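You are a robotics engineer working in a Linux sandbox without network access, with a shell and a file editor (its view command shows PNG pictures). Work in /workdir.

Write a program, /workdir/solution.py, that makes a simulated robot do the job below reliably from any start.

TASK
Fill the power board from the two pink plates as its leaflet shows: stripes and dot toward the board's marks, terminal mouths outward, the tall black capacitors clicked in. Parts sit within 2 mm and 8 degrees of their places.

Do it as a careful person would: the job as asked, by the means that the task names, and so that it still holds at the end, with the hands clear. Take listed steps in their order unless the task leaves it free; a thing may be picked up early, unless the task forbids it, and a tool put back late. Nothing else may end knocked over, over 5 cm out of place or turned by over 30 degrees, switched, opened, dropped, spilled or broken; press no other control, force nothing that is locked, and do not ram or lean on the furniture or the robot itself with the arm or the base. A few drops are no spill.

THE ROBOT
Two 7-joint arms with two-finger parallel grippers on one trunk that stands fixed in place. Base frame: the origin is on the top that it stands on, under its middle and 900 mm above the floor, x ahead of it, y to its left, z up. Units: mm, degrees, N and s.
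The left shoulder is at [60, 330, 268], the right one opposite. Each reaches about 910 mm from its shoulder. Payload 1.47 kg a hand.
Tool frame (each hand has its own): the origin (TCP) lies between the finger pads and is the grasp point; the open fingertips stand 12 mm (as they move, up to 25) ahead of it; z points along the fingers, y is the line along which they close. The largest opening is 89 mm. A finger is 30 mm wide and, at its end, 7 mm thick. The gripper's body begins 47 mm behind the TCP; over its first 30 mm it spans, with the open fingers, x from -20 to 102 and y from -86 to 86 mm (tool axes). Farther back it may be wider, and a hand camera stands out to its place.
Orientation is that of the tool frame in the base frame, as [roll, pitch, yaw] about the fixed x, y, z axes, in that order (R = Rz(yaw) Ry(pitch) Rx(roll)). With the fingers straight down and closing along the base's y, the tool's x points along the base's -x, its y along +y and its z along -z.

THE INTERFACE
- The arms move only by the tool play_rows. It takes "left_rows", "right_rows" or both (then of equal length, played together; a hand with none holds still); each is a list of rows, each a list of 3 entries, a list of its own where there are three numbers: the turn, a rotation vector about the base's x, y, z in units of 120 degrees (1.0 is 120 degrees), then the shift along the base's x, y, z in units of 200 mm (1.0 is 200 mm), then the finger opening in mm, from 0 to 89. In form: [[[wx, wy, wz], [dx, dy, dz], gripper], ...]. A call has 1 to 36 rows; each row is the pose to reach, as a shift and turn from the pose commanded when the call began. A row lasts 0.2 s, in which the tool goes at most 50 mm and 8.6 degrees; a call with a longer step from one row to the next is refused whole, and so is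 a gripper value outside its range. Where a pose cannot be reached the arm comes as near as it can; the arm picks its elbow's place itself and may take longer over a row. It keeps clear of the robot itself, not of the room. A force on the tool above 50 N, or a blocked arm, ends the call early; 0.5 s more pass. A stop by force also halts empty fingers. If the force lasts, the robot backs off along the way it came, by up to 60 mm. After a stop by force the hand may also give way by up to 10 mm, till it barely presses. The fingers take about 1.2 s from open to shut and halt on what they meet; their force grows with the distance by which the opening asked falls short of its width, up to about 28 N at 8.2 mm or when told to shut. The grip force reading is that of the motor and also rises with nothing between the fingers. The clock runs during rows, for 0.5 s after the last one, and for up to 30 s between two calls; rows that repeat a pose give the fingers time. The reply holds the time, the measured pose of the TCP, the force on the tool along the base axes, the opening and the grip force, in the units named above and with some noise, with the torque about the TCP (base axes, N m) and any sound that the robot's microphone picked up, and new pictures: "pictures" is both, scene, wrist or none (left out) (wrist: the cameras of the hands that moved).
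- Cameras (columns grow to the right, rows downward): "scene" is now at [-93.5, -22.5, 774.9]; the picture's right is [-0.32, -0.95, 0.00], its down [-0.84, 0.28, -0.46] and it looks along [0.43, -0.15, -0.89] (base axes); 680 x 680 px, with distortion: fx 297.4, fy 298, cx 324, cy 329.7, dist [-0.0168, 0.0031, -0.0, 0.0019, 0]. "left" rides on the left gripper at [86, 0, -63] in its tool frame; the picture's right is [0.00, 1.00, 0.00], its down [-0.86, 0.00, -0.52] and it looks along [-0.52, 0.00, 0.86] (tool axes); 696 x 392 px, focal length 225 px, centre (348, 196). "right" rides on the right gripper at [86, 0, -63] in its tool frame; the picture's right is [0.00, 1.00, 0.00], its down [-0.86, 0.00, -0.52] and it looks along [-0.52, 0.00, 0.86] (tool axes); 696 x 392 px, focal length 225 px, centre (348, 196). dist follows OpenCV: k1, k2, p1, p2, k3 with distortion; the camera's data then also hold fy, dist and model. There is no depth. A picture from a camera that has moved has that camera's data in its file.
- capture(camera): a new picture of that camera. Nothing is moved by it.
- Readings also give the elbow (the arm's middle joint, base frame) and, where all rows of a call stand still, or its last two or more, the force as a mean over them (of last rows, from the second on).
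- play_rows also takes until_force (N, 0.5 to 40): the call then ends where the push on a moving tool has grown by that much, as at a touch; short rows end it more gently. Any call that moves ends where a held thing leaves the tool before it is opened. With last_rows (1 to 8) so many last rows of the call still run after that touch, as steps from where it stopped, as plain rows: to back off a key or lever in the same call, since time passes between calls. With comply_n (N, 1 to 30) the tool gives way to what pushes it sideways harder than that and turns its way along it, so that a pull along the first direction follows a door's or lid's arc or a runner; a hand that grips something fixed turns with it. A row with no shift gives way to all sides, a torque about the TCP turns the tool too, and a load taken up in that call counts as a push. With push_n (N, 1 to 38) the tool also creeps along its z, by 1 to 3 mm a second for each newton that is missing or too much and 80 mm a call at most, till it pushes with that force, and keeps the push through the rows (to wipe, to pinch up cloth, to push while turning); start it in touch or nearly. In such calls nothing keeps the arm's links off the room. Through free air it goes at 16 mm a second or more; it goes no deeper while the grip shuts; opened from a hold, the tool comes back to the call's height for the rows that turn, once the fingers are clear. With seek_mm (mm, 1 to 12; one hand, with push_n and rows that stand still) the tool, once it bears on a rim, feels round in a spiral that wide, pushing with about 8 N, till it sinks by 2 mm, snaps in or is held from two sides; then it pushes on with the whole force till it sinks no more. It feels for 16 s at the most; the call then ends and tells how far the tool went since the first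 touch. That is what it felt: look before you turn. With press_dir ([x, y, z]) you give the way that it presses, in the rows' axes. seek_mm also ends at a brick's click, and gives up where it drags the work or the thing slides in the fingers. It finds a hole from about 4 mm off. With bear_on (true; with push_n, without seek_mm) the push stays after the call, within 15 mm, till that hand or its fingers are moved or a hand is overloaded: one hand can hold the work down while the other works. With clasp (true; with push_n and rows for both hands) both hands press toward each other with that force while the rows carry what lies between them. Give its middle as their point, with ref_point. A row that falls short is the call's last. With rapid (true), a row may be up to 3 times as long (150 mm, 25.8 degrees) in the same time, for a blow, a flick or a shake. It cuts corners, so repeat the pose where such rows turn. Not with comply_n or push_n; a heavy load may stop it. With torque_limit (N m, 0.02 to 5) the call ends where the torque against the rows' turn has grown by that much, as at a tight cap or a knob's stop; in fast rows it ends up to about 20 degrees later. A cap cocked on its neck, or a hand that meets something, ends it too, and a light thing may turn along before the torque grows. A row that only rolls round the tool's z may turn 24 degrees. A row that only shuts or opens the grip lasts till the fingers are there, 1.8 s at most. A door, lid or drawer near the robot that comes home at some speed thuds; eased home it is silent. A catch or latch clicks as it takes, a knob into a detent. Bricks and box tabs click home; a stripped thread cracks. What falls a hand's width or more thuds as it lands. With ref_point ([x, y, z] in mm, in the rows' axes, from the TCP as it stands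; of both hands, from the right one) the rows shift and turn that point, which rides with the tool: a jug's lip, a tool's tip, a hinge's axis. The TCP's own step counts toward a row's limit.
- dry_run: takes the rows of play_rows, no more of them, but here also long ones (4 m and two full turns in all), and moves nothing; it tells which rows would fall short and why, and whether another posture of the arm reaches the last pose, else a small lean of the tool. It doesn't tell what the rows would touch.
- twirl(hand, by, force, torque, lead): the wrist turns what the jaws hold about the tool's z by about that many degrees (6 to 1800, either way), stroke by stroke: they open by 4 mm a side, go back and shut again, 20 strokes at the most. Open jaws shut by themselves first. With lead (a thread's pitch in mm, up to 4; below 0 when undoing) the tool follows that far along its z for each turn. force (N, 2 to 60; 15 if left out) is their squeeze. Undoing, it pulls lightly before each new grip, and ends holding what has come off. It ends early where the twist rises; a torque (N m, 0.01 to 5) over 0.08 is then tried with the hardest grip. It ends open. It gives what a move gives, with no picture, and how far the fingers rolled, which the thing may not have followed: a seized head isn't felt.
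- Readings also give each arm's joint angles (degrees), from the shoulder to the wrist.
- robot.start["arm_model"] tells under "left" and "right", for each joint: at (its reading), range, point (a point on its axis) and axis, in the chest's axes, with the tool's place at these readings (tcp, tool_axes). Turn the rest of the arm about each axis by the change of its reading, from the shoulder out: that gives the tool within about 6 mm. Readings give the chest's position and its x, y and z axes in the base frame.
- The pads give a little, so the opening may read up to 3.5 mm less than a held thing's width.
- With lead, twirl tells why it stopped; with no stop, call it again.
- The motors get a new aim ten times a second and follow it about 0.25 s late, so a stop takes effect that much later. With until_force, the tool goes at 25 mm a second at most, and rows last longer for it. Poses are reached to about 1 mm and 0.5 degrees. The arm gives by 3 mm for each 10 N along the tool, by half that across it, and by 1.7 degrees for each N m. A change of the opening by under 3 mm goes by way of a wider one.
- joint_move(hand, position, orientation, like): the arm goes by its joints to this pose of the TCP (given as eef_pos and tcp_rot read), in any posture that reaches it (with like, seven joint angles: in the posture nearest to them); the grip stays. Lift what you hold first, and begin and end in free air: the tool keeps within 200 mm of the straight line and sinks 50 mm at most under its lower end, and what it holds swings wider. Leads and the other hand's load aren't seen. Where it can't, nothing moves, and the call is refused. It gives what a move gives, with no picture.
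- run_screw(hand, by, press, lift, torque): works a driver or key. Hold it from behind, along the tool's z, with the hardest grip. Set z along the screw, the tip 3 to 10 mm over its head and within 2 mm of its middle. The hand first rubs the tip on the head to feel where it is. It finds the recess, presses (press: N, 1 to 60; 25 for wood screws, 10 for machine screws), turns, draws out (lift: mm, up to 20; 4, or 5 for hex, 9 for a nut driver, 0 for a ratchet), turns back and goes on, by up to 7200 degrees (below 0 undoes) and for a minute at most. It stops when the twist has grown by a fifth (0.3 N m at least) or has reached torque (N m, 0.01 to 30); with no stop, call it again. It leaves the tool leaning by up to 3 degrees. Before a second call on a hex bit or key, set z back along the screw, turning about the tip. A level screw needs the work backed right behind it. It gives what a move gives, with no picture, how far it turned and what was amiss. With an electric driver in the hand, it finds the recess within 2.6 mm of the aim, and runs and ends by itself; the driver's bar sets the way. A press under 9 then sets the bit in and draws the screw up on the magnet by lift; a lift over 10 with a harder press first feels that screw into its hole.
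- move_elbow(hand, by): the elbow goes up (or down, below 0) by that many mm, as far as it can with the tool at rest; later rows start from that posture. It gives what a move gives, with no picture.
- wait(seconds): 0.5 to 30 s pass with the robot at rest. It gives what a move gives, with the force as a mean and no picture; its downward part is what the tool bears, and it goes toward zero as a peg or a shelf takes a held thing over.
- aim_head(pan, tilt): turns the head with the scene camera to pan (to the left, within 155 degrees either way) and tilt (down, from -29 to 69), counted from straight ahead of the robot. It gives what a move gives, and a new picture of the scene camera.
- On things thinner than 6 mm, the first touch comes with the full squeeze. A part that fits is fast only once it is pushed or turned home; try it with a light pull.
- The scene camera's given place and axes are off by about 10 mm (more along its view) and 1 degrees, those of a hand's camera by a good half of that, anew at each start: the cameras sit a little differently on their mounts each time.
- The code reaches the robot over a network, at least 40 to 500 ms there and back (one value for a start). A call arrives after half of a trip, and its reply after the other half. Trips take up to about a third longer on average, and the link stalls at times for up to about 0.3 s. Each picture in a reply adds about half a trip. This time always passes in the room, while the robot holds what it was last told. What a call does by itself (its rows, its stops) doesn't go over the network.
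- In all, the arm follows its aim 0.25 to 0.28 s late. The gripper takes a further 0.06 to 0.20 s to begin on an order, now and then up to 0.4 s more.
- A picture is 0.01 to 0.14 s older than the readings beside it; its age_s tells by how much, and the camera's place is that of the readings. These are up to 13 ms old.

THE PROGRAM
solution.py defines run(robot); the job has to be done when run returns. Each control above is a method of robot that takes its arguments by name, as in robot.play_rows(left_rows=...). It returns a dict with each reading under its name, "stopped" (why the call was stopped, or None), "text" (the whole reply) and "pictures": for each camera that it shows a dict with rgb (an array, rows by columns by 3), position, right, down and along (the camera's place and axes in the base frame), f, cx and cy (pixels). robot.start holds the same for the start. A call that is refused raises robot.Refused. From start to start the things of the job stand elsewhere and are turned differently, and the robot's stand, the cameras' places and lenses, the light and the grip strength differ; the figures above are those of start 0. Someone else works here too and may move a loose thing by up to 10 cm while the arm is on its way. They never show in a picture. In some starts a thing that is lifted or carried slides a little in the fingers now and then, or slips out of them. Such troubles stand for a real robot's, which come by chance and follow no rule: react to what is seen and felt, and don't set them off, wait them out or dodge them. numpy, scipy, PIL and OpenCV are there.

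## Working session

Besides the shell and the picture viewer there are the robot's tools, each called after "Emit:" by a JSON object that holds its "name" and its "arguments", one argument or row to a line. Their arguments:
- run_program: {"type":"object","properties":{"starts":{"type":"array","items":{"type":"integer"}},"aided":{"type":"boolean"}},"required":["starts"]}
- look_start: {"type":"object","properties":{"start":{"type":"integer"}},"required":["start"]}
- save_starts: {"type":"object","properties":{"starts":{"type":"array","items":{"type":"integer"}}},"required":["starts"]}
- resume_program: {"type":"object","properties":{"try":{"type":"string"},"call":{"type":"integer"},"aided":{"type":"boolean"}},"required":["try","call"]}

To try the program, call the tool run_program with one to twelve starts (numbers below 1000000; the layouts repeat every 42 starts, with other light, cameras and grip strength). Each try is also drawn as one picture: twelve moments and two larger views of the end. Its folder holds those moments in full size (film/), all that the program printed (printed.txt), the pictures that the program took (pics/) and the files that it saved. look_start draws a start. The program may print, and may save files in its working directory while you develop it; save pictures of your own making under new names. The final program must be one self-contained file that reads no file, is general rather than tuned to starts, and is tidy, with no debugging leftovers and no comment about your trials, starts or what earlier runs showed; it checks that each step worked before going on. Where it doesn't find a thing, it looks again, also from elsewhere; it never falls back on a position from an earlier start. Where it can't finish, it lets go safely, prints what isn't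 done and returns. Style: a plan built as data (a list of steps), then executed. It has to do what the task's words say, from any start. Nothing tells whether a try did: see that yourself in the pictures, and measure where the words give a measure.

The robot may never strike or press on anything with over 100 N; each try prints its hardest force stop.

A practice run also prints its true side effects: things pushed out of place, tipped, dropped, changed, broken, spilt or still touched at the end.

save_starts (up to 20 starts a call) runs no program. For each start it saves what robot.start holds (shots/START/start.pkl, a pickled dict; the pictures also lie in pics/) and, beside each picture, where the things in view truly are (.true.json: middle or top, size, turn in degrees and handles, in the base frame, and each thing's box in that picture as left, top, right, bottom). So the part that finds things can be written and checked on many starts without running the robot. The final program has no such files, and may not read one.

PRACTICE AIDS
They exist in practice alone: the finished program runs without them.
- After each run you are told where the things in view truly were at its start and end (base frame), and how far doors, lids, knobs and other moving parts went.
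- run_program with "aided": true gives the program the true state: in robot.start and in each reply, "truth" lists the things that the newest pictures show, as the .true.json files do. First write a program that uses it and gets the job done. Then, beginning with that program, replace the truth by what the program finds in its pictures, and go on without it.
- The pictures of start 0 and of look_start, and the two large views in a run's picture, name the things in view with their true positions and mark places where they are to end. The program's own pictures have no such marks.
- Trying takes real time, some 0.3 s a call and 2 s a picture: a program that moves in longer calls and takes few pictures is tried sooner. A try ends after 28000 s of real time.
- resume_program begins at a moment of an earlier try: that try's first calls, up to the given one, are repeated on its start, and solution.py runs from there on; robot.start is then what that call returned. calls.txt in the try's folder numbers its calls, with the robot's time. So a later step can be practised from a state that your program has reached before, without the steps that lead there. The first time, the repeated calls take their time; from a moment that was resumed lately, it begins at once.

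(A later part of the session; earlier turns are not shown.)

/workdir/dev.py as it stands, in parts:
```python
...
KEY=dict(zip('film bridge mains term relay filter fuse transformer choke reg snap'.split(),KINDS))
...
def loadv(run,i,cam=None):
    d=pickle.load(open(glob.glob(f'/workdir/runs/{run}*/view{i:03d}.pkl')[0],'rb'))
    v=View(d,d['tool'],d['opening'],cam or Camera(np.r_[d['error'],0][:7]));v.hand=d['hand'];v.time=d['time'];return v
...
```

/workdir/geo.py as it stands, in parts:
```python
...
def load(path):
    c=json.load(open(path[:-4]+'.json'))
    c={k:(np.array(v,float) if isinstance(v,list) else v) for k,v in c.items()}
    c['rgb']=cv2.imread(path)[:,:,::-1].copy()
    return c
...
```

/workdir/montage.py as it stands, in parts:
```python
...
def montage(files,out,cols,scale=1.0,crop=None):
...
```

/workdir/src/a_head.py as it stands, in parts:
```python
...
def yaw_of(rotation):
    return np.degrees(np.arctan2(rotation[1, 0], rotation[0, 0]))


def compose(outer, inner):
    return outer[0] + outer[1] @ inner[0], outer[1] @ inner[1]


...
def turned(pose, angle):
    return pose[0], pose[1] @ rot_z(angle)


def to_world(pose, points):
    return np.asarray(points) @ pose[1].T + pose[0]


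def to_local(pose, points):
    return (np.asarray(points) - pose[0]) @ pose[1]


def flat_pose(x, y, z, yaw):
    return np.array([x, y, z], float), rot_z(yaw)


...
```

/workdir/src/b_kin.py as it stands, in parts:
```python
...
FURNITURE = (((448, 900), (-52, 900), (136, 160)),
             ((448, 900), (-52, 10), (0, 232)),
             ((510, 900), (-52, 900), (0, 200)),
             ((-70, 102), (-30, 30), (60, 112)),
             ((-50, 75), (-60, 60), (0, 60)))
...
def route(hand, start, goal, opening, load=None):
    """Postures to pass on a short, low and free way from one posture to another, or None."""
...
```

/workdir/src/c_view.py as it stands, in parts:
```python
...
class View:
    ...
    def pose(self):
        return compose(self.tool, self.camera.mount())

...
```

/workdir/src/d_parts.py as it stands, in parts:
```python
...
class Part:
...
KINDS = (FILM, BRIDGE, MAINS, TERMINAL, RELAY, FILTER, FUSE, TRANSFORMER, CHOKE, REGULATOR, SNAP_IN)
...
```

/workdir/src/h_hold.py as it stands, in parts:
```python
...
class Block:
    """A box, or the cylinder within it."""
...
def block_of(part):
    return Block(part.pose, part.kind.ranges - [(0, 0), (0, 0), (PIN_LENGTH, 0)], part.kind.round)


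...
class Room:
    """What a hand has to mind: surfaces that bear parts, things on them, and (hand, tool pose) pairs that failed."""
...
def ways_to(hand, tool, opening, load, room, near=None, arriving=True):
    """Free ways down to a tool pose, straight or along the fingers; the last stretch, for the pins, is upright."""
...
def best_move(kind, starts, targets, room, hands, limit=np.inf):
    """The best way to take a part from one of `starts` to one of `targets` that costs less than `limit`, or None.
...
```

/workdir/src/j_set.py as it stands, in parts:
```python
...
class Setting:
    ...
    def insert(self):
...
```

```bash
cd /workdir && cat src/g_arm.py src/h_hold.py
```

```text
# ---------------------------------------------------------------- moving an arm

WIDE_OPEN = 88.0


class Arm:
    """One arm: its latest readings, the pose last commanded, and its camera."""

    def __init__(self, robot, hand):
        self.robot, self.hand, self.camera = robot, hand, Camera()
        self.read(robot.start)
        self.aim, self.grip = self.pose, WIDE_OPEN
        self.load = None

    def read(self, reply):
        def value(name):
            return np.array(reply[f"{self.hand}_{name}"], float)

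        self.reply = reply
        self.pose = value("eef_pos"), Rotation.from_euler("xyz", value("tcp_rot"), degrees=True).as_matrix()
        self.joints, self.opening = value("joint angles"), float(value("grip_width"))
        self.force = value("mean force" if f"{self.hand}_mean force" in reply else "wrist_force")

    def rows_to(self, pose, grip, step):
        shift, turn = pose[0] - self.aim[0], turn_between(self.aim[1], pose[1])
        count = int(np.clip(np.ceil(max(length(shift) / step, length(turn) / 6)), 1, 30))
        return [[(turn * k / count / 120).tolist(), (shift * k / count / 200).tolist(), float(grip)]
                for k in range(1, count + 1)]

    def move(self, pose=None, grip=None, step=20.0, rest=0, **options):
        """Go straight to the pose, `step` mm a row, and rest there for some rows; gives why it stopped, or None."""
        pose, self.grip = self.aim if pose is None else pose, self.grip if grip is None else grip
        rows = self.rows_to(pose, self.grip, step)
        self.read(self.robot.play_rows(**{f"{self.hand}_rows": rows + rows[-1:] * rest}, **options))
        stopped, way = self.reply["stopped"], pose[0] - self.aim[0]
        if stopped and "row's line" in stopped:
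            self.aim = self.aim[0] + way * ((self.pose[0] - self.aim[0]) @ way) / (way @ way), pose[1]
        elif stopped or "measured one" in self.reply["text"]:
            self.aim = self.pose
        else:
            self.aim = pose
        return stopped

    def glide(self, pose, **options):
        """A straight move through free air that has to arrive."""
        stopped = self.move(pose, **options)
        if stopped or length(self.pose[0] - pose[0]) > 6:
            raise Trouble(f"the {self.hand} arm did not arrive ({stopped or 'it fell short'})")

    def rest(self, seconds=0.5):
        self.read(self.robot.wait(seconds=seconds))

    def travel(self, pose, choices=None):
        """Go to the pose by the joints, on a way that is clear of the furniture and the parts."""
        choices = choices or (joints for joints in postures(self.hand, pose, self.joints)
                              if arm_clearance(self.hand, joints, self.opening, self.load) > 6)
        for goal in islice(choices, 5):
            stops = route(self.hand, self.joints, goal, self.opening, self.load)
            try:
                if stops is not None:
                    return self.pass_through(stops)
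            except self.robot.Refused:
                continue
        raise NoWay(f"the {self.hand} arm has no free way")

    def pass_through(self, stops):
        for stop in stops:
            for joints in split_leg(self.hand, self.joints, stop):
                pose = tool_pose(self.hand, joints)
                angles = Rotation.from_matrix(pose[1]).as_euler("xyz", degrees=True)
                self.read(self.robot.joint_move(hand=self.hand, position=pose[0].tolist(),
                                                orientation=angles.tolist(), like=joints.tolist()))
                self.aim = self.pose if self.reply["stopped"] else pose
                if self.reply["stopped"]:
                    raise Trouble(f"the {self.hand} arm was stopped on its way ({self.reply['stopped']})")

    def look(self):
        picture = self.robot.capture(camera=self.hand)["pictures"][self.hand]
        return View(picture, self.pose, self.opening, self.camera)

    def look_at(self, target, distance, heading, lean):
        """Take a picture with the target in the middle of it."""
        rotation = pointing_down(heading, lean)
        self.travel((target - rotation @ (CAMERA_MOUNT[0] + CAMERA_MOUNT[1][:, 2] * distance), rotation))
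        return self.look()


# ---------------------------------------------------------------- choosing how to hold a part

HOVER = 60.0
PINS_FREE = 11.0
FINGER_PLAYS = (4.0, 2.0)


@dataclass
class Block:
    """A box, or the cylinder within it."""
    pose: tuple
    ranges: tuple
    round: bool = False

    def distance(self, points):
        local = to_local(self.pose, points)
        if self.round:
            local = np.stack([np.hypot(local[..., 0], local[..., 1]), 0 * local[..., 1], local[..., 2]], axis=-1)
        return box_distance(local, self.ranges)


def block_of(part):
    return Block(part.pose, part.kind.ranges - [(0, 0), (0, 0), (PIN_LENGTH, 0)], part.kind.round)


def gap(blocks, points):
    """The least distance from any of the blocks, for each set of points; more than 10 mm counts as 10."""
    middle = points.reshape(-1, 3).mean(axis=0)
    reach = np.linalg.norm(points - middle, axis=-1).max() + 10
    gaps = [block.distance(points).min(axis=-1) for block in blocks if block.distance(middle) < reach]
    return np.min(gaps + [np.full(points.shape[:-2], 10.0)], axis=0)


@dataclass
class Room:
    """What a hand has to mind: surfaces that bear parts, things on them, and (hand, tool pose) pairs that failed."""
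    floors: list
    things: list
    barred: list


@dataclass
class Hold:
    """A way to hold a part: the tool's pose in the part's frame, and the fingers' width on it and when open."""
    tool: tuple
    width: float
    opening: float
    cost: float


@dataclass
class Way:
    """A free way to a tool pose: the offset from it at which the hand hovers, and the arm's posture there."""
    hover: np.ndarray
    joints: np.ndarray
    cost: float


@dataclass
class Move:
    """A hand that takes a part from one pose to another with one hold."""
    hand: str
    hold: Hold
    start: tuple
    target: tuple
    cost: float


def tilt_cost(rotation, up):
    """How far the tool is from pointing down; the hand can lean farther with its camera on the high side."""
    x, y, z = up @ rotation
    lean, tilt = np.degrees([np.arctan2(-x, -z), np.arcsin(np.clip(y, -1, 1))])
    return abs(lean) / 20 + abs(tilt) / 10 if -67 < lean < 37 and abs(tilt) < 32 else np.inf


def tool_turns(kind, ups):
    """The tool's orientations in the part's frame that suit it with either direction on top, the best first."""
    spans = list(kind.spans.items())
    for up in ups:
        if kind.round and abs(up[2]) < 0.7:
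            spans = [(np.degrees(np.arctan2(up[1], up[0])) + 90 + roll, kind.spans[0]) for roll in (0, 15, -15, 30, -30)]
            break
    turns = []
    for (rank, (closing, span)), side, lean in product(enumerate(spans), (90, -90), range(-180, 180, 5)):
        rotation = pointing_down(closing + side, lean)
        turns.append((rank / (2 if kind.round else 1) + sum(tilt_cost(rotation, up) for up in ups), span, rotation))
    return sorted((turn for turn in turns if turn[0] < np.inf), key=lambda turn: turn[0])


@lru_cache(maxsize=None)
def fingertip_points(width, opening):
    points = np.vstack([finger_points(round(width)), finger_points(round(opening))])
    return points[points[:, 2] > fingertip_reach(width) - 30]


def holds_with(span, rotation, ends, room):
    """Holds with the tool turned so, that leave the fingers room at both ends: the best, and one to either side."""
    across = np.cross(Z, rotation[:, 1])
    face = np.array([a * across + z * Z for a, z in product(np.linspace(-span.half, span.half, 9),
                                                            np.linspace(span.low, span.high, 13))]) @ rotation
    middle = face.mean(axis=0)
    xs, zs = (axis.ravel() for axis in np.meshgrid(np.arange(-21, 22, 3), np.arange(-15, 24)))
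    tips = middle + np.c_[xs, 0 * xs, zs]
    behind = tips[:, None] - face
    share = np.mean((np.abs(behind[..., 0]) < 14.5) & (behind[..., 2] > 0.4) & (behind[..., 2] < 40), axis=1)
    costs = 6 * (share.max() - share) + np.abs(xs) / 7 + zs / 50
    usable = share > 0.17
    places = (tips - Z * fingertip_reach(span.width)) @ rotation.T
    for play in FINGER_PLAYS:
        opening = span.width + 2 * play
        points = places[usable, None] + fingertip_points(span.width, opening) @ rotation.T
        free = np.zeros(len(tips))
        free[usable] = np.min([gap(room.floors + room.things, to_world(end, points)) for end in ends], axis=0)
        if span.wider:
            free[usable] *= box_distance(points, span.wider).min(axis=1) > 0.5
        total = np.where(free > 1.1, costs + np.maximum(0, 3 - free) / 2 + (FINGER_PLAYS[0] - play), np.inf)
        best = {np.argmin(np.where(side, total, np.inf)) for side in (usable, xs > 5, xs < -5)}
        holds = [Hold((places[k], rotation), span.width, opening, total[k]) for k in best if total[k] < np.inf]
        if holds:
            return sorted(holds, key=lambda hold: hold.cost)
    return []


def ways_to(hand, tool, opening, load, room, near=None, arriving=True):
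    """Free ways down to a tool pose, straight or along the fingers; the last stretch, for the pins, is upright."""
    if any(hand == other and length(tool[0] - pose[0]) < 10 and angle_between(tool[1], pose[1]) < 12
           for other, pose in room.barred):
        return
    points, cargo = to_world(tool, hand_points(opening)), to_world(tool, load)
    for slant in (0, 1) if tool[1][2, 2] > -0.995 else (0,):
        back = tool[1][:, 2] / min(tool[1][2, 2], -0.6) * (1, 1, 0)
        hover = Z * HOVER + slant * (HOVER - PINS_FREE) * back
        offsets = np.array([0 * Z, Z * PINS_FREE / 2, *np.linspace(Z * PINS_FREE, hover, 6)])[:, None]
        if furniture_distance(np.vstack([points, points + hover])).min() < 5:
            continue
        space = gap(room.floors + room.things, points + offsets).min()
        if space < 0.7 or ((arriving or slant) and gap(room.things, cargo + offsets[0 if arriving else 3:]).min() < 0.5):
            continue
        for upper in postures(hand, shifted(tool, hover), near):
            lower = follow(hand, upper, tool) if arm_clearance(hand, upper, opening, load) > 5 else None
            if lower is not None and arm_clearance(hand, lower, opening, load) > 5:
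                middles, radii = link_spheres(hand, lower)
                if min((block.distance(middles) - radii).min() for block in room.floors + room.things) > 5:
                    yield Way(hover, upper, strain(hand, upper))


def best_move(kind, starts, targets, room, hands, limit=np.inf):
    """The best way to take a part from one of `starts` to one of `targets` that costs less than `limit`, or None.

    Either list holds poses that are alike for the fingers, with the same side on top.
    """
    def first_way(hand, hold, poses, near, arriving):
        load = to_local(hold.tool, kind.hull)
        ways = ((pose, way) for pose in poses
                for way in ways_to(hand, compose(pose, hold.tool), hold.opening, load, room, near, arriving))
        return next(ways, (None, None))

    best, ends = None, (starts[0], targets[0])
    for turn_cost, span, rotation in tool_turns(kind, [end[1][2] for end in ends]):
        if turn_cost > limit:
            break
        for hold, (order, hand) in product(holds_with(span, rotation, ends, room), enumerate(hands)):
            least = turn_cost + hold.cost + 4 * order
            if least > limit or (len(starts) > len(targets) and not first_way(hand, hold, targets, None, True)[1]):
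                continue
            start, first = first_way(hand, hold, starts, None, False)
            target, last = first_way(hand, hold, targets, first.joints, True) if first else (None, None)
            if last:
                cost = least + (first.cost + last.cost) / 2 + np.abs(first.joints - last.joints).max() / 150
                if best is None or cost < best.cost:
                    best, limit = Move(hand, hold, start, target, cost), min(limit, cost - 1.5, least + 2.5)
    return best
```

```bash
cd /workdir && cat src/i_bench.py src/j_set.py dbg.py build.py layouts.py dev.py ctx.py
```

```text
# ---------------------------------------------------------------- knowing where things are

PLATE_HEIGHT = 12.0
PARKED = {"left": (np.array([330.0, 450, 260]), pointing_down(-90)),
          "right": (np.array([210.0, -590, 260]), pointing_down(-60))}
# Viewpoints: where to aim from the thing's middle, the distance, the heading and the lean.
BENCH_VIEWS = (((290, -130), 340, 0, -28), ((270, -200), 340, 90, -28), ((290, -60), 340, 0, -28),
               ((270, -300), 340, 0, -28), ((270, -130), 340, -90, -28))
BOARD_VIEWS = (((0, 0), 220, 0, -20), ((25, 55), 170, 90, -10), ((-25, -55), 165, -100, -5), ((-45, 45), 175, 160, -10),
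               ((-30, -40), 150, 0, 0), ((0, 0), 170, 45, 0), ((0, 0), 170, -45, 0), ((0, 0), 200, 130, -15))
PLATE_VIEWS = (((0, 0), 185, 0, -25), ((0, 0), 175, 120, -5), ((0, 0), 175, -120, -5), ((0, 0), 175, 60, -5),
               ((0, 0), 175, -60, -5), ((0, 0), 175, 180, -5))


class Bench:
    """The work place: the arms, the board, the parts that wait and those that are set."""

    def __init__(self, robot):
        self.arms = {hand: Arm(robot, hand) for hand in PARKED}
        self.working, self.calibrated = None, set()
        self.board = self.board_spot = None
        self.plates, self.waiting, self.fitted = [], [], {}

    def parts(self, but=None):
        placed = [Part(kind, compose(self.board, pose)) for kind, pose in self.fitted.values()]
        return placed + [part for part in self.waiting if part is not but]

    def boxes(self, but=None):
        return obstacles(self.parts(but), self.board)

    def clear_start(self):
        """Bring the left hand out from over the shelf, and the right one out of its way."""
        left = self.arms["left"]
        left.glide(shifted(left.aim, Z * max(0, 310 - left.aim[0][2])), step=45)
        left.glide((np.array([330.0, 0, 330]), left.aim[1]), step=45)
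        self.arms["right"].travel(PARKED["right"])
        self.working = left

    def park(self):
        if self.working:
            self.working.travel(PARKED[self.working.hand])
            self.working = None

    def use(self, hand):
        """Give the bench to that arm, with its camera calibrated."""
        if self.working is not self.arms[hand]:
            self.park()
            self.working = self.arms[hand]
        if hand not in self.calibrated:
            self.calibrate()
        return self.working

    def views(self, middle, viewpoints):
        """Pictures of a spot from one viewpoint after another, leaving out those that the arm cannot take."""
        if self.working.load is None and self.working.grip < WIDE_OPEN:
            self.working.move(grip=WIDE_OPEN)
        for aim, distance, heading, lean in viewpoints:
            try:
                yield self.working.look_at(middle + np.r_[aim, 0], distance, heading, lean)
            except NoWay:
                continue

    def overview(self):
        """Find roughly where the board and the two plates lie."""
        for view in self.views(Z * PLATE_HEIGHT, BENCH_VIEWS):
            boards = patches(view, view.greenish, BOARD_HEIGHT, 9000)
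            plates = patches(view, view.pinkish, PLATE_HEIGHT, 9000)
            if boards and len(plates) >= 2:
                self.board_spot, self.plates = boards[0], sorted(plates[:2], key=lambda middle: -middle[1])
                return
        raise Trouble("the board and the two pink plates were not all seen")

    def calibrate(self):
        """Learn from the board's pads how the working hand's camera sits, and where the board is."""
        arm = self.working
        for _ in range(3):
            sightings = []
            for view in self.views(self.board_spot, BOARD_VIEWS):
                rough = spot_board(view, BOARD_HEIGHT)
                if rough:
                    board = rough
                    sightings.append((view, *find_pads(view, rough)))
                if len(sightings) == 5:
                    break
            if len(sightings) >= 3:
                board, misfit = calibrate(arm.camera, sightings, board)
                if misfit < 0.4:
                    self.board, self.board_spot = board, board[0]
                    self.calibrated.add(arm.hand)
                    return
            arm.camera.error = np.zeros(7)
            self.overview()
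        raise Trouble("the board's pads were not seen well enough")

    def survey(self, middle):
        """Find the parts that stand on a plate, and which way round each is."""
        self.use("left" if middle[1] > self.board_spot[1] else "right")
        viewing = self.views(middle, PLATE_VIEWS)
        views = list(islice(viewing, 3))
        elsewhere = [part for part in self.waiting if length(part.pose[0] - middle) > 150]
        wanted = [kind for kind in KINDS for place in kind.places if place not in self.fitted]
        for part in elsewhere:
            wanted.remove(part.kind)
        while True:
            parts = find_parts(views, plate_places(views, middle), wanted)
            measures = [measure_standing(views, part, [other for other in parts if other is not part]) for part in parts]
            self.waiting = elsewhere + [part for part, (share, _) in zip(parts, measures) if share > 0.5]
            unsure = any(share > 0.5 and margin < 40 for share, margin in measures)
            view = unsure and next(viewing, None)
            if not view:
                return
            views.append(view)

    def find_waiting(self, kind):
        """A part of that kind that is still to be set; looks for it if none is known."""
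        for attempt in range(3):
            for middle in [None] + self.plates:
                if middle is not None:
                    self.survey(middle)
                known = [part for part in self.waiting if part.kind is kind]
                if known:
                    return known[0]
            self.overview()
        raise Trouble(f"no {kind.name} was found")

    def follow_board(self, view):
        """Bring the board's pose up to date from a picture; gives how far its pads have moved."""
        board = track_board(view, self.board)
        if board is None:
            rough = spot_board(view, BOARD_HEIGHT)
            board = rough and track_board(view, flat_pose(*rough[0][:2], BOARD_HEIGHT, yaw_of(rough[1])))
        if board is None:
            raise Trouble("the board is not where it was")
        moved = np.linalg.norm(to_world(board, PADS) - to_world(self.board, PADS), axis=1).max()
        self.board, self.board_spot = board, board[0]
        return moved


# ---------------------------------------------------------------- setting a part

GRIPPED = np.array([2, 1, 0.05, 0.1, 0.1, 5])
CARRIED = np.array([3, 2, 0.05, 0.5, 2, 5])


class Setting:
    """The setting of one part on its place."""

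    def __init__(self, bench, kind, place):
        self.bench, self.kind, self.place = bench, kind, place
        self.part = bench.find_waiting(kind)
        hands = ("left", "right") if self.part.pose[0][1] > bench.board_spot[1] else ("right", "left")
        self.hold = choose_hold(self.part, place_pose(bench.board, place), bench.boxes(self.part), hands)
        if self.hold is None:
            raise Trouble(f"no way was found to take the {kind.name}")
        self.arm = bench.use(self.hold.hand)
        self.held = invert(self.hold.tool)

    @property
    def seat(self):
        """The part's pose when it is set."""
        return turned(place_pose(self.bench.board, self.place), self.hold.turn)

    def tool_for(self, pose):
        return compose(pose, invert(self.held))

    def height(self):
        """Of the held part's underside over the board."""
        return compose(self.arm.pose, self.held)[0][2] - BOARD_HEIGHT

    def hover(self, pose):
        """Go to where a free way down begins that brings the part to the pose; gives the offset from there."""
        tool, load = self.tool_for(pose), to_world(self.held, self.kind.hull)
        ways = ways_to(self.arm.hand, tool, self.hold.opening, load, self.bench.boxes(self.part), self.arm.joints)
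        way = next(ways, None)
        if way is None:
            raise Trouble(f"there is no room for the hand with the {self.kind.name}")
        self.arm.travel(None, chain([way.joints], (other.joints for other in ways if np.all(other.hover == way.hover))))
        return way.hover

    def measure_held(self, view, doubt):
        pose, share = fit_part([view], Part(self.kind, compose(view.tool, self.held)), doubt,
                               self.bench.parts(self.part), view.tool[1])
        if share < 0.4:
            raise Trouble(f"the {self.kind.name} is not seen in the fingers")
        self.held = compose(invert(view.tool), pose)

    def take(self):
        arm, part = self.arm, self.part
        arm.move(grip=self.hold.opening)
        offset = self.hover(part.pose)
        pose, share = fit_part([arm.look()], part, STANDING, self.bench.parts(part))
        if share < 0.45:
            self.bench.waiting.remove(part)
            raise Trouble(f"the {self.kind.name} is not where it was")
        part.pose = pose
        tool = self.tool_for(pose)
        arm.glide(shifted(tool, Z * PINS_FREE), step=12, until_force=10)
        arm.glide(tool, step=4, until_force=10)
        arm.move(grip=0, rest=2)
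        if abs(arm.opening - self.hold.width) > 2.5:
            raise Trouble(f"the fingers closed to {arm.opening} mm on the {self.kind.name}")
        self.held = compose(invert(arm.pose), pose)
        self.measure_held(arm.look(), GRIPPED)
        arm.load = to_world(self.held, self.kind.hull)
        arm.glide(shifted(tool, Z * PINS_FREE), step=3)
        arm.glide(shifted(tool, offset), step=15)
        self.measure_held(arm.look(), CARRIED)

    def line_up(self):
        """Bring the pins just over their holes."""
        arm = self.arm
        self.offset = self.hover(self.seat)
        for height in (PINS_FREE, PIN_LENGTH + 2.2):
            view = arm.look()
            self.bench.follow_board(view)
            self.measure_held(view, CARRIED)
            arm.glide(shifted(self.tool_for(self.seat), Z * height), step=12, until_force=10)

    def insert(self):
        arm = self.arm
        arm.move(shifted(arm.aim, -Z * 12), step=1.5, until_force=6)
        clicked = "snap" in str(arm.reply.get("heard"))
        if self.height() > 1.5:
            arm.move(rest=3, push_n=25 if self.kind.clicks else 12, seek_mm=4, press_dir=[0, 0, -1])
            arm.aim = arm.pose
            clicked = clicked or "snap" in str(arm.reply.get("heard"))
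        if self.height() > 1.5:
            raise Trouble(f"the {self.kind.name} does not go in")
        if self.kind.clicks and not clicked:
            raise Trouble(f"the {self.kind.name} did not click")

    def let_go(self):
        arm, bench = self.arm, self.bench
        arm.move(grip=self.hold.opening, rest=1)
        arm.load, start = None, arm.aim
        arm.move(shifted(start, Z * PINS_FREE), step=6)
        arm.glide(shifted(start, self.offset), step=15)
        view = arm.look()
        bench.follow_board(view)
        self.part.pose, share = fit_part([view], Part(self.kind, self.seat), STANDING, bench.parts(self.part))
        shift, turn = compose(invert(self.seat), self.part.pose)
        if share < 0.4 or length(shift) > 1.5 or abs(yaw_of(turn)) > 6:
            raise Trouble(f"the {self.kind.name} does not sit on its place")
        bench.waiting.remove(self.part)
        bench.fitted[self.place] = self.kind, flat_pose(*self.place, 0, self.hold.turn)


def set_part(bench, kind, place):
    setting = Setting(bench, kind, place)
    setting.take()
    setting.line_up()
    setting.insert()
    setting.let_go()


# ---------------------------------------------------------------- the plan

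@dataclass
class Step:
    name: str
    action: callable
    details: tuple = ()


PLAN = [
    Step("bring the arms to their starting places", Bench.clear_start),
    Step("find the board and the plates", Bench.overview),
    Step("measure the board", Bench.calibrate),
    *(Step(f"set the {kind.name} at {place}", set_part, (kind, place)) for kind in KINDS for place in kind.places),
    Step("take the hands away", Bench.park),
]


def run(robot):
    bench = Bench(robot)
    for number, step in enumerate(PLAN):
        try:
            step.action(bench, *step.details)
        except Trouble as trouble:
            print(f"Stopped because {trouble}. Not done: " + "; ".join(step.name for step in PLAN[number:number + 1]))
            return
    print("All parts are set.")


# ---- development logging
import pickle as _pk, time as _tm, traceback as _tb
_log=open('log.txt','w',buffering=1);_views=[];_T={}
np.set_printoptions(precision=2,suppress=True,linewidth=220)
def LOG(*a): print(*a,file=_log)
def _sh(p): return p and np.round(np.r_[p[0],Rotation.from_matrix(p[1]).as_euler('xyz',degrees=True)],2)
_read=Arm.read;_look=Arm.look
def _r(s,rep):
    _read(s,rep)
    ex={k:v for k,v in rep.items() if k not in s.robot.start and 'mean' not in k and 'allow' not in k and 'so far' not in k and 'stopped' not in k and k!='truth'}
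    LOG('    .',s.hand[0],rep['time'],np.round(s.pose[0],1),'q',np.round(s.joints).astype(int),'F',np.round(s.force,1),'g',s.opening,rep[s.hand+'_finger_force'],(rep['stopped'] or '')[:160],ex or '')
def _l(s):
    rep=s.robot.capture(camera=s.hand);v=View(rep['pictures'][s.hand],s.pose,s.opening,s.camera)
    _pk.dump(dict(hand=s.hand,rgb=v.rgb.astype(np.uint8),tool=v.tool,opening=v.opening,error=s.camera.error,pink=s.camera.pink,f=v.given_focal,cx=v.centre[0],cy=v.centre[1],time=s.reply['time'],truth=rep.get('truth')),open('view%03d.pkl'%len(_views),'wb'))
    LOG('  VIEW',len(_views),{k:x for k,x in rep.items() if k in('heard',)} or '');_views.append(0);return v
Arm.read=_r;Arm.look=_l
def _wrap(owner,name,show):
    d=globals() if owner is None else None
    if (name not in d) if d else not hasattr(owner,name): return
    f=d[name] if d else getattr(owner,name)
    def g(*a,**k):
        t=_tm.process_time()
        try: r=f(*a,**k)
        except Exception as e:
            if not getattr(e,'_l',0):
                e._l=1;LOG('!!',name,type(e).__name__,e)
                if not isinstance(e,Trouble): LOG(_tb.format_exc())
            raise
        m=show(r,*a)
        if m is not None: LOG(' ',name,m,'(%.1fs)'%(_tm.process_time()-t))
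        return r
    if d: d[name]=g
    else: setattr(owner,name,g)
_depth=[0]
_ms=measure_standing
def measure_standing(v,p,o):
    _depth[0]+=1;r=_ms(v,p,o);_depth[0]-=1;LOG('  part',p.kind.name,_sh(p.pose)[[0,1,2,5]],'%.2f %.0f'%r);return r
_wrap(None,'fit_part',lambda r,v,p,*a:None if _depth[0] else '%s share %.2f moved %s'%(p.kind.name,r[1],_sh(compose(invert(p.pose),r[0]))))
_wrap(None,'calibrate',lambda r,c,S,b:'%s %.2f %s %s'%(_sh(r[0]),r[1],c.error,[len(x[1]) for x in S]))
_wrap(None,'track_board',lambda r,v,b:str(r and _sh(r)[[0,1,2,5]]))
_wrap(None,'spot_board',lambda r,*a:str(r and _sh(r)[[0,1,2,5]]))
_wrap(None,'patches',lambda r,*a:str(np.round(r).tolist()))
_wrap(None,'find_parts',lambda r,*a:len(r))
_wrap(None,'choose_hold',lambda r,p,*a:'== %s at %s %s'%(p.kind.name,_sh(p.pose)[[0,1,2,5]],r and '%s %d/%d turn %d'%(r.hand,round(yaw_of(r.tool[1]@np.diag([-1,1,-1]))),round(np.degrees(np.arcsin(-r.tool[1][2,0]))),r.turn)))
_wrap(Setting,'measure_held',lambda r,s,*a:_sh(compose(s.held,s.hold.tool)))
_wrap(Setting,'insert',lambda r,s:'height %.2f'%s.height())
for _n in ('take','line_up','let_go'): _wrap(Setting,_n,lambda r,*a:'')
for _n in ('travel','glide'): _wrap(Arm,_n,lambda r,*a:None)
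"""build.py [extra files]: solution.py = src/[a-h]*.py + extras"""
import sys,glob
open('solution.py','w').write(''.join(open(f).read() for f in sorted(glob.glob('src/*.py'))+sys.argv[1:]))
from dev import *
import json
LP=[('transformer',0,0,0),('reg',1,-72,270),('choke',-54,0,270),('bridge',-54,-72,0),('film',-100,0,270),('film',-100,-72,0),('mains',-146,-38,270)]
RP=[('fuse',0,0,0),('term',0,48,90),('term',0,96,270),('relay',46,16,270),('relay',46,86,90),('filter',94,0,180),('filter',94,48,90),('filter',94,96,270),('snap',144,26,0),('snap',144,86,90)]
def truths(s):
    T={}
    for f in glob.glob(f'shots/{s%42}/pics/*.true.json'):
        for t in json.load(open(f))['things']: T[t['name']]=t
    return T
def layout(s):
    T=truths(s);g=lambda n,z:flat_pose(*T[n]['centre'][:2],z,T[n]['yaw'])
    parts=[Part(KEY[k],compose(g(n,12),flat_pose(x,y,0,a))) for n,P in (('potted transformer',LP),('upright fuse holder',RP)) for k,x,y,a in P]
    return g('solder pallet',19),parts
import glob,pickle,numpy as np,cv2,time
exec(''.join(open(f).read() for f in sorted(glob.glob('/workdir/src/*.py'))))
KEY=dict(zip('film bridge mains term relay filter fuse transformer choke reg snap'.split(),KINDS))
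from montage import montage
np.set_printoptions(precision=2,suppress=True,linewidth=170)
def loadv(run,i,cam=None):
    d=pickle.load(open(glob.glob(f'/workdir/runs/{run}*/view{i:03d}.pkl')[0],'rb'))
    v=View(d,d['tool'],d['opening'],cam or Camera(np.r_[d['error'],0][:7]));v.hand=d['hand'];v.time=d['time'];return v
def crop(v,P,half=30,size=240,gain=1.3,draw=None):
    c=v.project(np.array(P,float));s=half*v.focal/to_local(v.pose,P)[2]
    k=size/2/s
    M=np.array([[-k,0,size/2+k*c[0]],[0,-k,size/2+k*c[1]]])
    im=cv2.warpAffine(np.clip(v.rgb*gain,0,255).astype(np.uint8)[:,:,::-1].copy(),M,(size,size),flags=cv2.INTER_CUBIC)
    for pts,col in (draw or []):
        for p in np.reshape(pts,(-1,2)): cv2.circle(im,tuple(np.round((M@np.r_[p,1])*16).astype(int)),12,col,-1,cv2.LINE_AA,4)
    return im
"""ctx.py run start pattern before [after] [nth]: compact log context"""
import sys,re,glob
f=glob.glob(f'runs/{sys.argv[1]}_start{sys.argv[2]}/log.txt')[0];L=open(f).read().split('\n')
hits=[i for i,l in enumerate(L) if re.search(sys.argv[3],l)]
b=int(sys.argv[4]);a=int(sys.argv[5]) if len(sys.argv)>5 else 0
if len(sys.argv)>6: hits=[hits[int(sys.argv[6])]]
for i in hits:
    for l in L[max(0,i-b):i+a+1]:
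        if l.strip().startswith(('take ','line_up','let_go')): continue
        l=re.sub(r' q \[.*?\]','',l) if 'Q' not in sys.argv else l;l=re.sub(r'\(\d+\.\ds\)','',l);l=re.sub(r'stopped( in row \d+)? \((left|right) hand\): ','S:',l);l=l.replace('the force on the tool changed by as much as was asked','force');l=re.sub(r'; the commanded.*?($|\{)',r' \1',l)
        print(re.sub(r'\s+',' ',l).replace('[ ','[')[:230])
    print('--')
```

```bash
cd /workdir && ls runs runs/013_start134 | head -60; cat montage.py; cat exp4.py
```

```text
runs:
002_start1
005_start0
006_start0
007_start0
008_start0
009_start0
010_start0
011_start12
011_start14
011_start23
011_start24
011_start30
011_start33
011_start40
011_start7
012_start126
012_start127
012_start128
012_start129
013_start130
013_start131
013_start132
013_start133
013_start134
013_start135
013_start136
013_start137
014_start134

runs/013_start134:
calls.txt
film
film.png
log.txt
pics
printed.txt
solution.py
view000.pkl
view001.pkl
view002.pkl
view003.pkl
view004.pkl
view005.pkl
view006.pkl
view007.pkl
view008.pkl
view009.pkl
view010.pkl
view011.pkl
view012.pkl
view013.pkl
view014.pkl
view015.pkl
view016.pkl
view017.pkl
view018.pkl
view019.pkl
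view020.pkl
view021.pkl
import sys,cv2,numpy as np
def montage(files,out,cols,scale=1.0,crop=None):
    ims=[]
    for f in files:
        im=cv2.imread(f) if isinstance(f,str) else f
        if crop: im=im[crop[1]:crop[3],crop[0]:crop[2]]
        if scale!=1: im=cv2.resize(im,None,fx=scale,fy=scale,interpolation=cv2.INTER_CUBIC if scale>1 else cv2.INTER_AREA)
        ims.append(im)
    h=max(i.shape[0] for i in ims); w=max(i.shape[1] for i in ims)
    rows=(len(ims)+cols-1)//cols
    M=np.zeros((rows*h,cols*w,3),np.uint8)
    for k,i in enumerate(ims):
        M[k//cols*h:k//cols*h+i.shape[0],k%cols*w:k%cols*w+i.shape[1]]=i
    cv2.imwrite(out,M)

def _truth(arm): return [t for t in arm.robot.capture(camera=arm.hand).get('truth',[])]
def run(robot):
    bench=Bench(robot);out=[]
    for step in PLAN:
        if step.action is not set_part: step.action(bench);continue
        kind,place=step.details;s=None
        try:
            s=Setting(bench,kind,place);ph='take';s.take();ph='line';s.line_up();ph='ins';s.insert();ph='go';s.let_go()
        except Trouble as e:
            out.append('%s %s: %s'%(kind.name,s and ph,str(e)[:60] if 'left the tool' not in str(e) else 'SLIP'));LOG('#### TROUBLE',out[-1])
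            if s is None: continue
            arm=s.arm
            try:
                if s.part in bench.waiting: bench.waiting.remove(s.part)
                LOG('#### at',arm.pose[0],'from',s.part.pose[0],'to',s.seat[0])
                arm.load=None;arm.move(grip=s.hold.opening,rest=1);arm.move(shifted(arm.aim,Z*max(1,110-arm.pose[0][2])))
                v=next(bench.views(Z*12,BENCH_VIEWS));known=[p.pose[0] for p in bench.parts()]
                T=[t for t in _truth(arm)+robot.capture(camera='scene').get('truth',[]) if kind.name.split()[0] in t['name'] and kind.name.split()[-1] in t['name'] and min(length(np.array(t['centre'][:2])-k[:2]) for k in known)>4]
                LOG('#### truth',T[:1])
                if T:
                    c=np.array(T[0]['centre'],float);out[-1]+=' %s'%np.round(c)
                    vs=list(islice(bench.views(c,[((0,0),d,h,l) for d,h,l in ((160,0,-25),(140,120,-5),(140,-120,-5),(140,60,-5),(140,-60,-5),(140,180,-5),(160,90,-25),(160,-90,-25))]),5));LOG('#### dropviews',kind.name,len(_views)-len(vs),len(vs),c)
                bench.fitted[place]=(BRIDGE,flat_pose(*place,-30,0)) 
            except Trouble as e: out.append('ABORT '+str(e)[:80]);break
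    print(' | '.join(out))
```

View /workdir/start0/pics/000_scene.png

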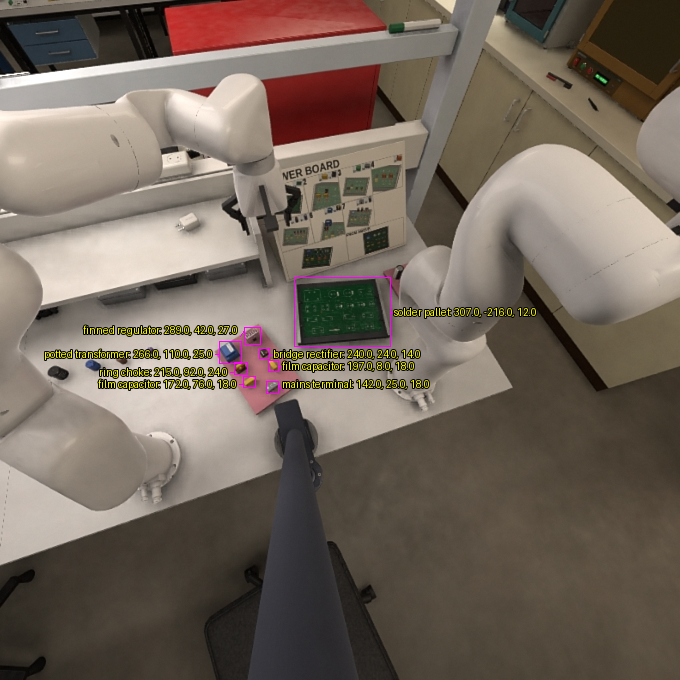

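```bash
cd /workdir && export OMP_NUM_THREADS=1 OPENBLAS_NUM_THREADS=1 && cat > layouts.py <<'E'
from dev import *
import json
LP=[('transformer',0,0,0),('reg',1,-72,270),('choke',-54,0,270),('bridge',-54,-72,0),('film',-100,0,270),('film',-100,-72,0),('mains',-146,-38,270)]
RP=[('fuse',0,0,0),('term',0,48,90),('term',0,96,270),('relay',46,16,270),('relay',46,86,90),('filter',94,0,180),('filter',94,48,90),('filter',94,96,270),('snap',144,26,0),('snap',144,86,90)]
def truths(s):
    T={}
    for f in glob.glob(f'/workdir/shots/{s%42}/pics/*.true.json'):
        for t in json.load(open(f))['things']: T[t['name']]=t
    return T
def layout(s):
    T=truths(s);g=lambda n,z:flat_pose(*T[n]['centre'][:2],z,T[n]['yaw'])
    parts=[Part(KEY[k],compose(g(n,12),flat_pose(x,y,0,a))) for n,P in (('potted transformer',LP),('upright fuse holder',RP)) for k,x,y,a in P]
    plates=[Block(g('potted transformer',12),((-176,31),(-107,31),(-12,0))),Block(g('upright fuse holder',12),((-31,175),(-21,117),(-12,0)))]
    return g('solder pallet',19),parts,plates
def plan_pic(board,parts,plates,extra=(),k=0.33):
    im=np.full((int(620*k),int(1100*k),3),255,np.uint8)
    px=lambda P:np.round(np.c_[(450-P[:,1])*k,(560-P[:,0])*k]).astype(np.int32)
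    def box(pose,r,c):
        cv2.polylines(im,[px(to_world(pose,[(r[0][a],r[1][b],0) for a,b in((0,0),(1,0),(1,1),(0,1))]))],True,c,1)
    box(board,((-129,129),(-98,98)),(0,128,0))
    for p in plates: box(p.pose,p.ranges,(150,100,255))
    for p in parts: box(p.pose,p.kind.ranges,(0,0,0))
    for r in FURNITURE[:2]: box(flat_pose(0,0,0,0),r,(255,0,0))
    for c,r in(((60,330),64),((60,-330),64),((10,0),60)): cv2.circle(im,tuple(px(np.array([c]))[0]),int(r*k),(128,128,128),1)
    for e in extra: cv2.circle(im,tuple(px(np.array([e[:2]]))[0]),3,(0,0,255),-1)
    cv2.rectangle(im,(0,0),(im.shape[1]-1,im.shape[0]-1),(0,0,0));return im
E
python -c "
from layouts import *
ims=[]
for s in (0,3,5,6,12,14,17,23,24,30,33,40):
    im=plan_pic(*layout(s));cv2.putText(im,str(s),(5,15),0,0.5,(0,0,0));ims.append(im)
montage(ims,'v/a.png',3)
print(list(truths(0)))
"
```

```text
['solder pallet', 'potted transformer', 'finned regulator', 'ring choke', 'bridge rectifier', 'film capacitor', 'mains terminal', 'filter capacitor', 'upright fuse holder', 'output relay', 'output terminal']
```

View /workdir/v/a.png

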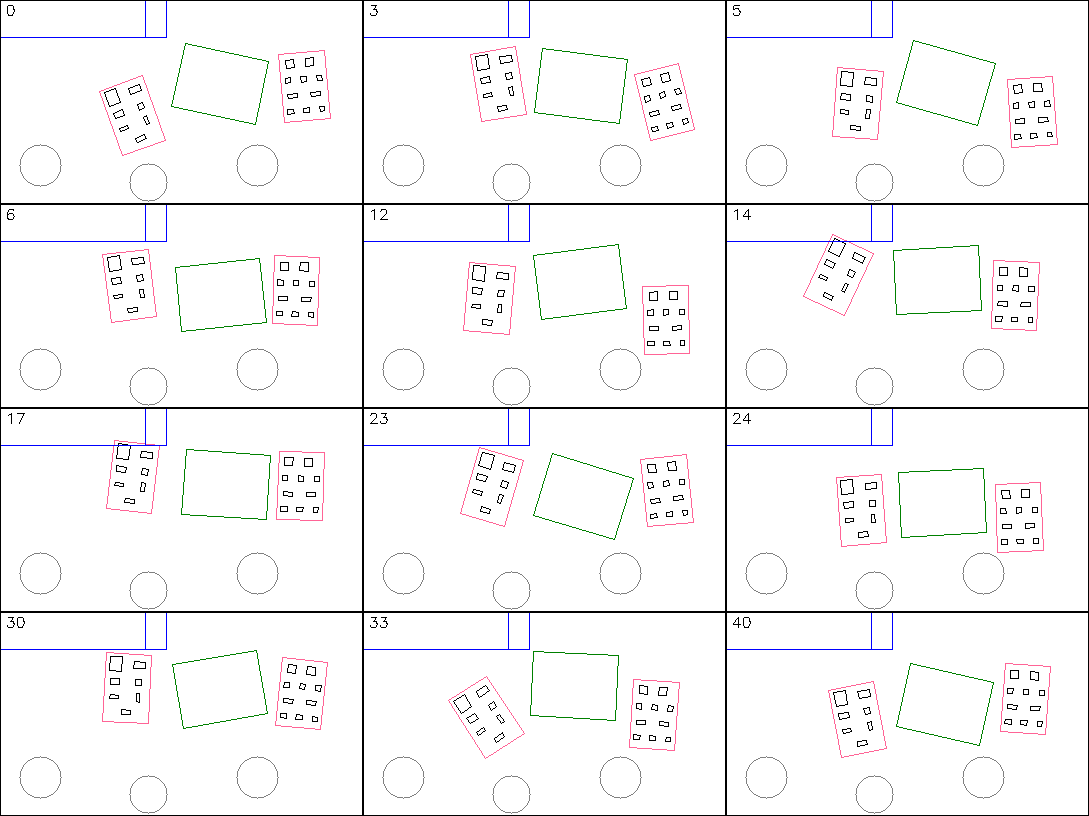

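```bash
cd /workdir && export OMP_NUM_THREADS=1 OPENBLAS_NUM_THREADS=1 && cat > t_plan.py <<'E'
from layouts import *
import sys
TABLE = Block(flat_pose(0, 0, 0, 0), ((-300, 1000), (-1000, 1000), (-50, 0)))
SPARES = Block(flat_pose(0, 0, 0, 0), ((130, 450), (295, 700), (0, 50)))
PALLET=((-129,129),(-98,98),(-19,0))
RIMS=[((a*124-5,a*124+5),(-98,98),(-19,6)) for a in (1,-1)]+[((a*114-7,a*114+7),(v-5,v+5),(0,7)) for a in(1,-1) for v in (31,-46)]
def desc(m):
    if m is None: return 'NONE'
    R=m.hold.tool[1]
    return '%s %d/%d o%d c%.1f'%(m.hand[0],round(yaw_of(R@np.diag([-1,1,-1]))),round(np.degrees(np.arcsin(-R[2,0]))),m.hold.opening-m.hold.width,m.cost)
if __name__=='__main__':
  for s in map(int,sys.argv[1:]):
    board,parts,plates=layout(s);out=[];t0=time.time()
    for kind in KINDS:
        for place in kind.places:
            part=next(p for p in parts if p.kind is kind and p.pose[0][2]<15)
            room=Room([TABLE,*plates,Block(board,PALLET)],[block_of(p) for p in parts if p is not part]+[Block(board,r) for r in RIMS]+[SPARES],[])
            seat=compose(board,flat_pose(*place,0,0))
            t=time.time()
            m=best_move(kind,[part.pose],[turned(seat,a) for a in ((0,180) if kind.two_way else (0,))],room,('left','right') if part.pose[0][1]>board[0][1] else ('right','left'))
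            d=desc(m)
            if m:
                load=to_local(m.hold.tool,kind.hull)
                a=next(ways_to(m.hand,compose(m.start,m.hold.tool),m.hold.opening,load,room,None,False))
                b=next(ways_to(m.hand,compose(m.target,m.hold.tool),m.hold.opening,load,room,a.joints,True))
                r=route(m.hand,a.joints,b.joints,m.hold.width,load)
                d+=' r%s'%(r and len(r))
            out.append('%s %s %.0fs'%(kind.name[:4],d,time.time()-t))
            part.pose=seat
    print(s,' | '.join(out),flush=True)
E
(timeout 500 python t_plan.py 0 14 > /tmp/p1.txt 2>&1 &) ; timeout 500 python t_plan.py 3 17; sleep 5; cat /tmp/p1.txt
```

```text
3 film l 180/0 o8 c0.5 r1 0s | film l 180/0 o8 c0.9 r1 0s | brid l 0/0 o8 c3.0 r1 4s | main l 180/0 o8 c0.6 r1 0s | outp r 180/0 o8 c1.4 r2 1s | outp r -90/-5 o8 c3.6 r2 9s | outp r 0/0 o8 c2.0 r2 1s | outp r 180/0 o8 c1.5 r2 1s | filt r 180/0 o8 c2.3 r2 3s | filt r 180/0 o8 c2.4 r2 3s | filt r 180/0 o8 c1.7 r1 1s | fuse r -30/0 o8 c3.1 r2 8s | tran l 0/0 o8 c2.7 r2 4s | ring l 180/0 o8 c0.8 r1 1s | regu l 90/0 o8 c1.7 r2 1s | snap r 0/0 o8 c2.5 r2 5s | snap r 180/0 o8 c3.1 r1 9s
17 film l 180/0 o8 c0.5 r1 0s | film l 180/0 o8 c1.5 r2 1s | brid l 0/0 o8 c3.0 r1 5s | main l 180/0 o8 c0.8 r1 0s | outp r 180/0 o8 c2.0 r2 3s | outp r 180/0 o8 c1.1 r2 1s | outp r 0/0 o8 c2.4 r2 3s | outp r 180/0 o8 c2.6 r2 6s | filt r 180/0 o8 c1.8 r1 0s | filt r 180/0 o8 c2.5 r2 3s | filt r 0/0 o8 c2.0 r2 3s | fuse r -30/0 o8 c3.5 r2 8s | tran l 0/25 o8 c6.9 r3 23s | ring l 180/0 o8 c1.0 r2 1s | regu l 90/25 o8 c4.5 r3 13s | snap r 0/0 o8 c2.0 r2 1s | snap r 180/0 o8 c2.1 r2 4s
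0 film l 180/0 o8 c0.9 r1 0s | film l 180/0 o8 c1.2 r1 0s | brid l 180/0 o8 c1.9 r1 1s | main l -90/0 o8 c1.5 r1 3s | outp r 180/0 o8 c1.7 r2 2s | outp r 180/0 o8 c1.3 r2 1s | outp r 0/0 o8 c2.5 r2 6s | outp r 180/0 o8 c2.0 r2 2s | filt r 180/0 o8 c2.0 r2 1s | filt r 180/0 o8 c2.6 r2 6s | filt r 180/-5 o8 c2.6 r2 8s | fuse r -30/0 o8 c3.3 r2 8s | tran l 180/0 o8 c1.4 r1 0s | ring l 180/0 o8 c1.1 r1 0s | regu l 90/0 o8 c1.1 r1 0s | snap r 0/0 o8 c2.3 r2 2s | snap r 180/0 o8 c2.5 r2 3s
14 film l 180/0 o8 c0.7 r1 0s | film l 180/0 o8 c0.6 r1 0s | brid l 90/0 o8 c2.5 r1 3s | main l 180/0 o8 c0.7 r1 0s | outp r 180/0 o8 c1.8 r2 2s | outp r 180/0 o8 c2.2 r1 2s | outp r 180/0 o8 c2.1 r1 3s | outp r 180/0 o8 c2.4 r2 3s | filt r 0/0 o8 c1.8 r2 1s | filt r 180/-5 o8 c3.0 r2 11s | filt r 0/0 o8 c2.2 r1 2s | fuse r -30/0 o8 c3.3 r2 7s | tran l 0/30 o8 c9.2 r3 30s | ring l 180/0 o8 c1.0 r2 1s | regu l 90/15 o8 c2.7 r2 5s | snap r 0/0 o8 c2.1 r1 3s | snap r 180/0 o8 c2.5 r2 4s
```

```bash
cd /workdir && export OMP_NUM_THREADS=1 OPENBLAS_NUM_THREADS=1 && sed -i 's/min(limit, cost - 1.5, least + 2.5)/min(limit, cost - 2, least + 2)/' src/h_hold.py && (nohup python t_plan.py $(seq 0 41) > /tmp/plan_all.txt 2>&1 &) ; cat > /tmp/a.py <<'E'
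import sys;sys.path.insert(0,'/workdir')
from dev import *
ims=[]
for run,idx in (('013_start130',(12,13,14)),('013_start133',(117,118,119)),('013_start134',(113,114,115))):
    for i in idx:
        v=loadv(run,i);ims.append(v.rgb.astype(np.uint8)[::-1,::-1,::-1].copy())
montage(ims,'/workdir/v/a.png',3,0.75)
E
python /tmp/a.py
```

```text
(no output)
```

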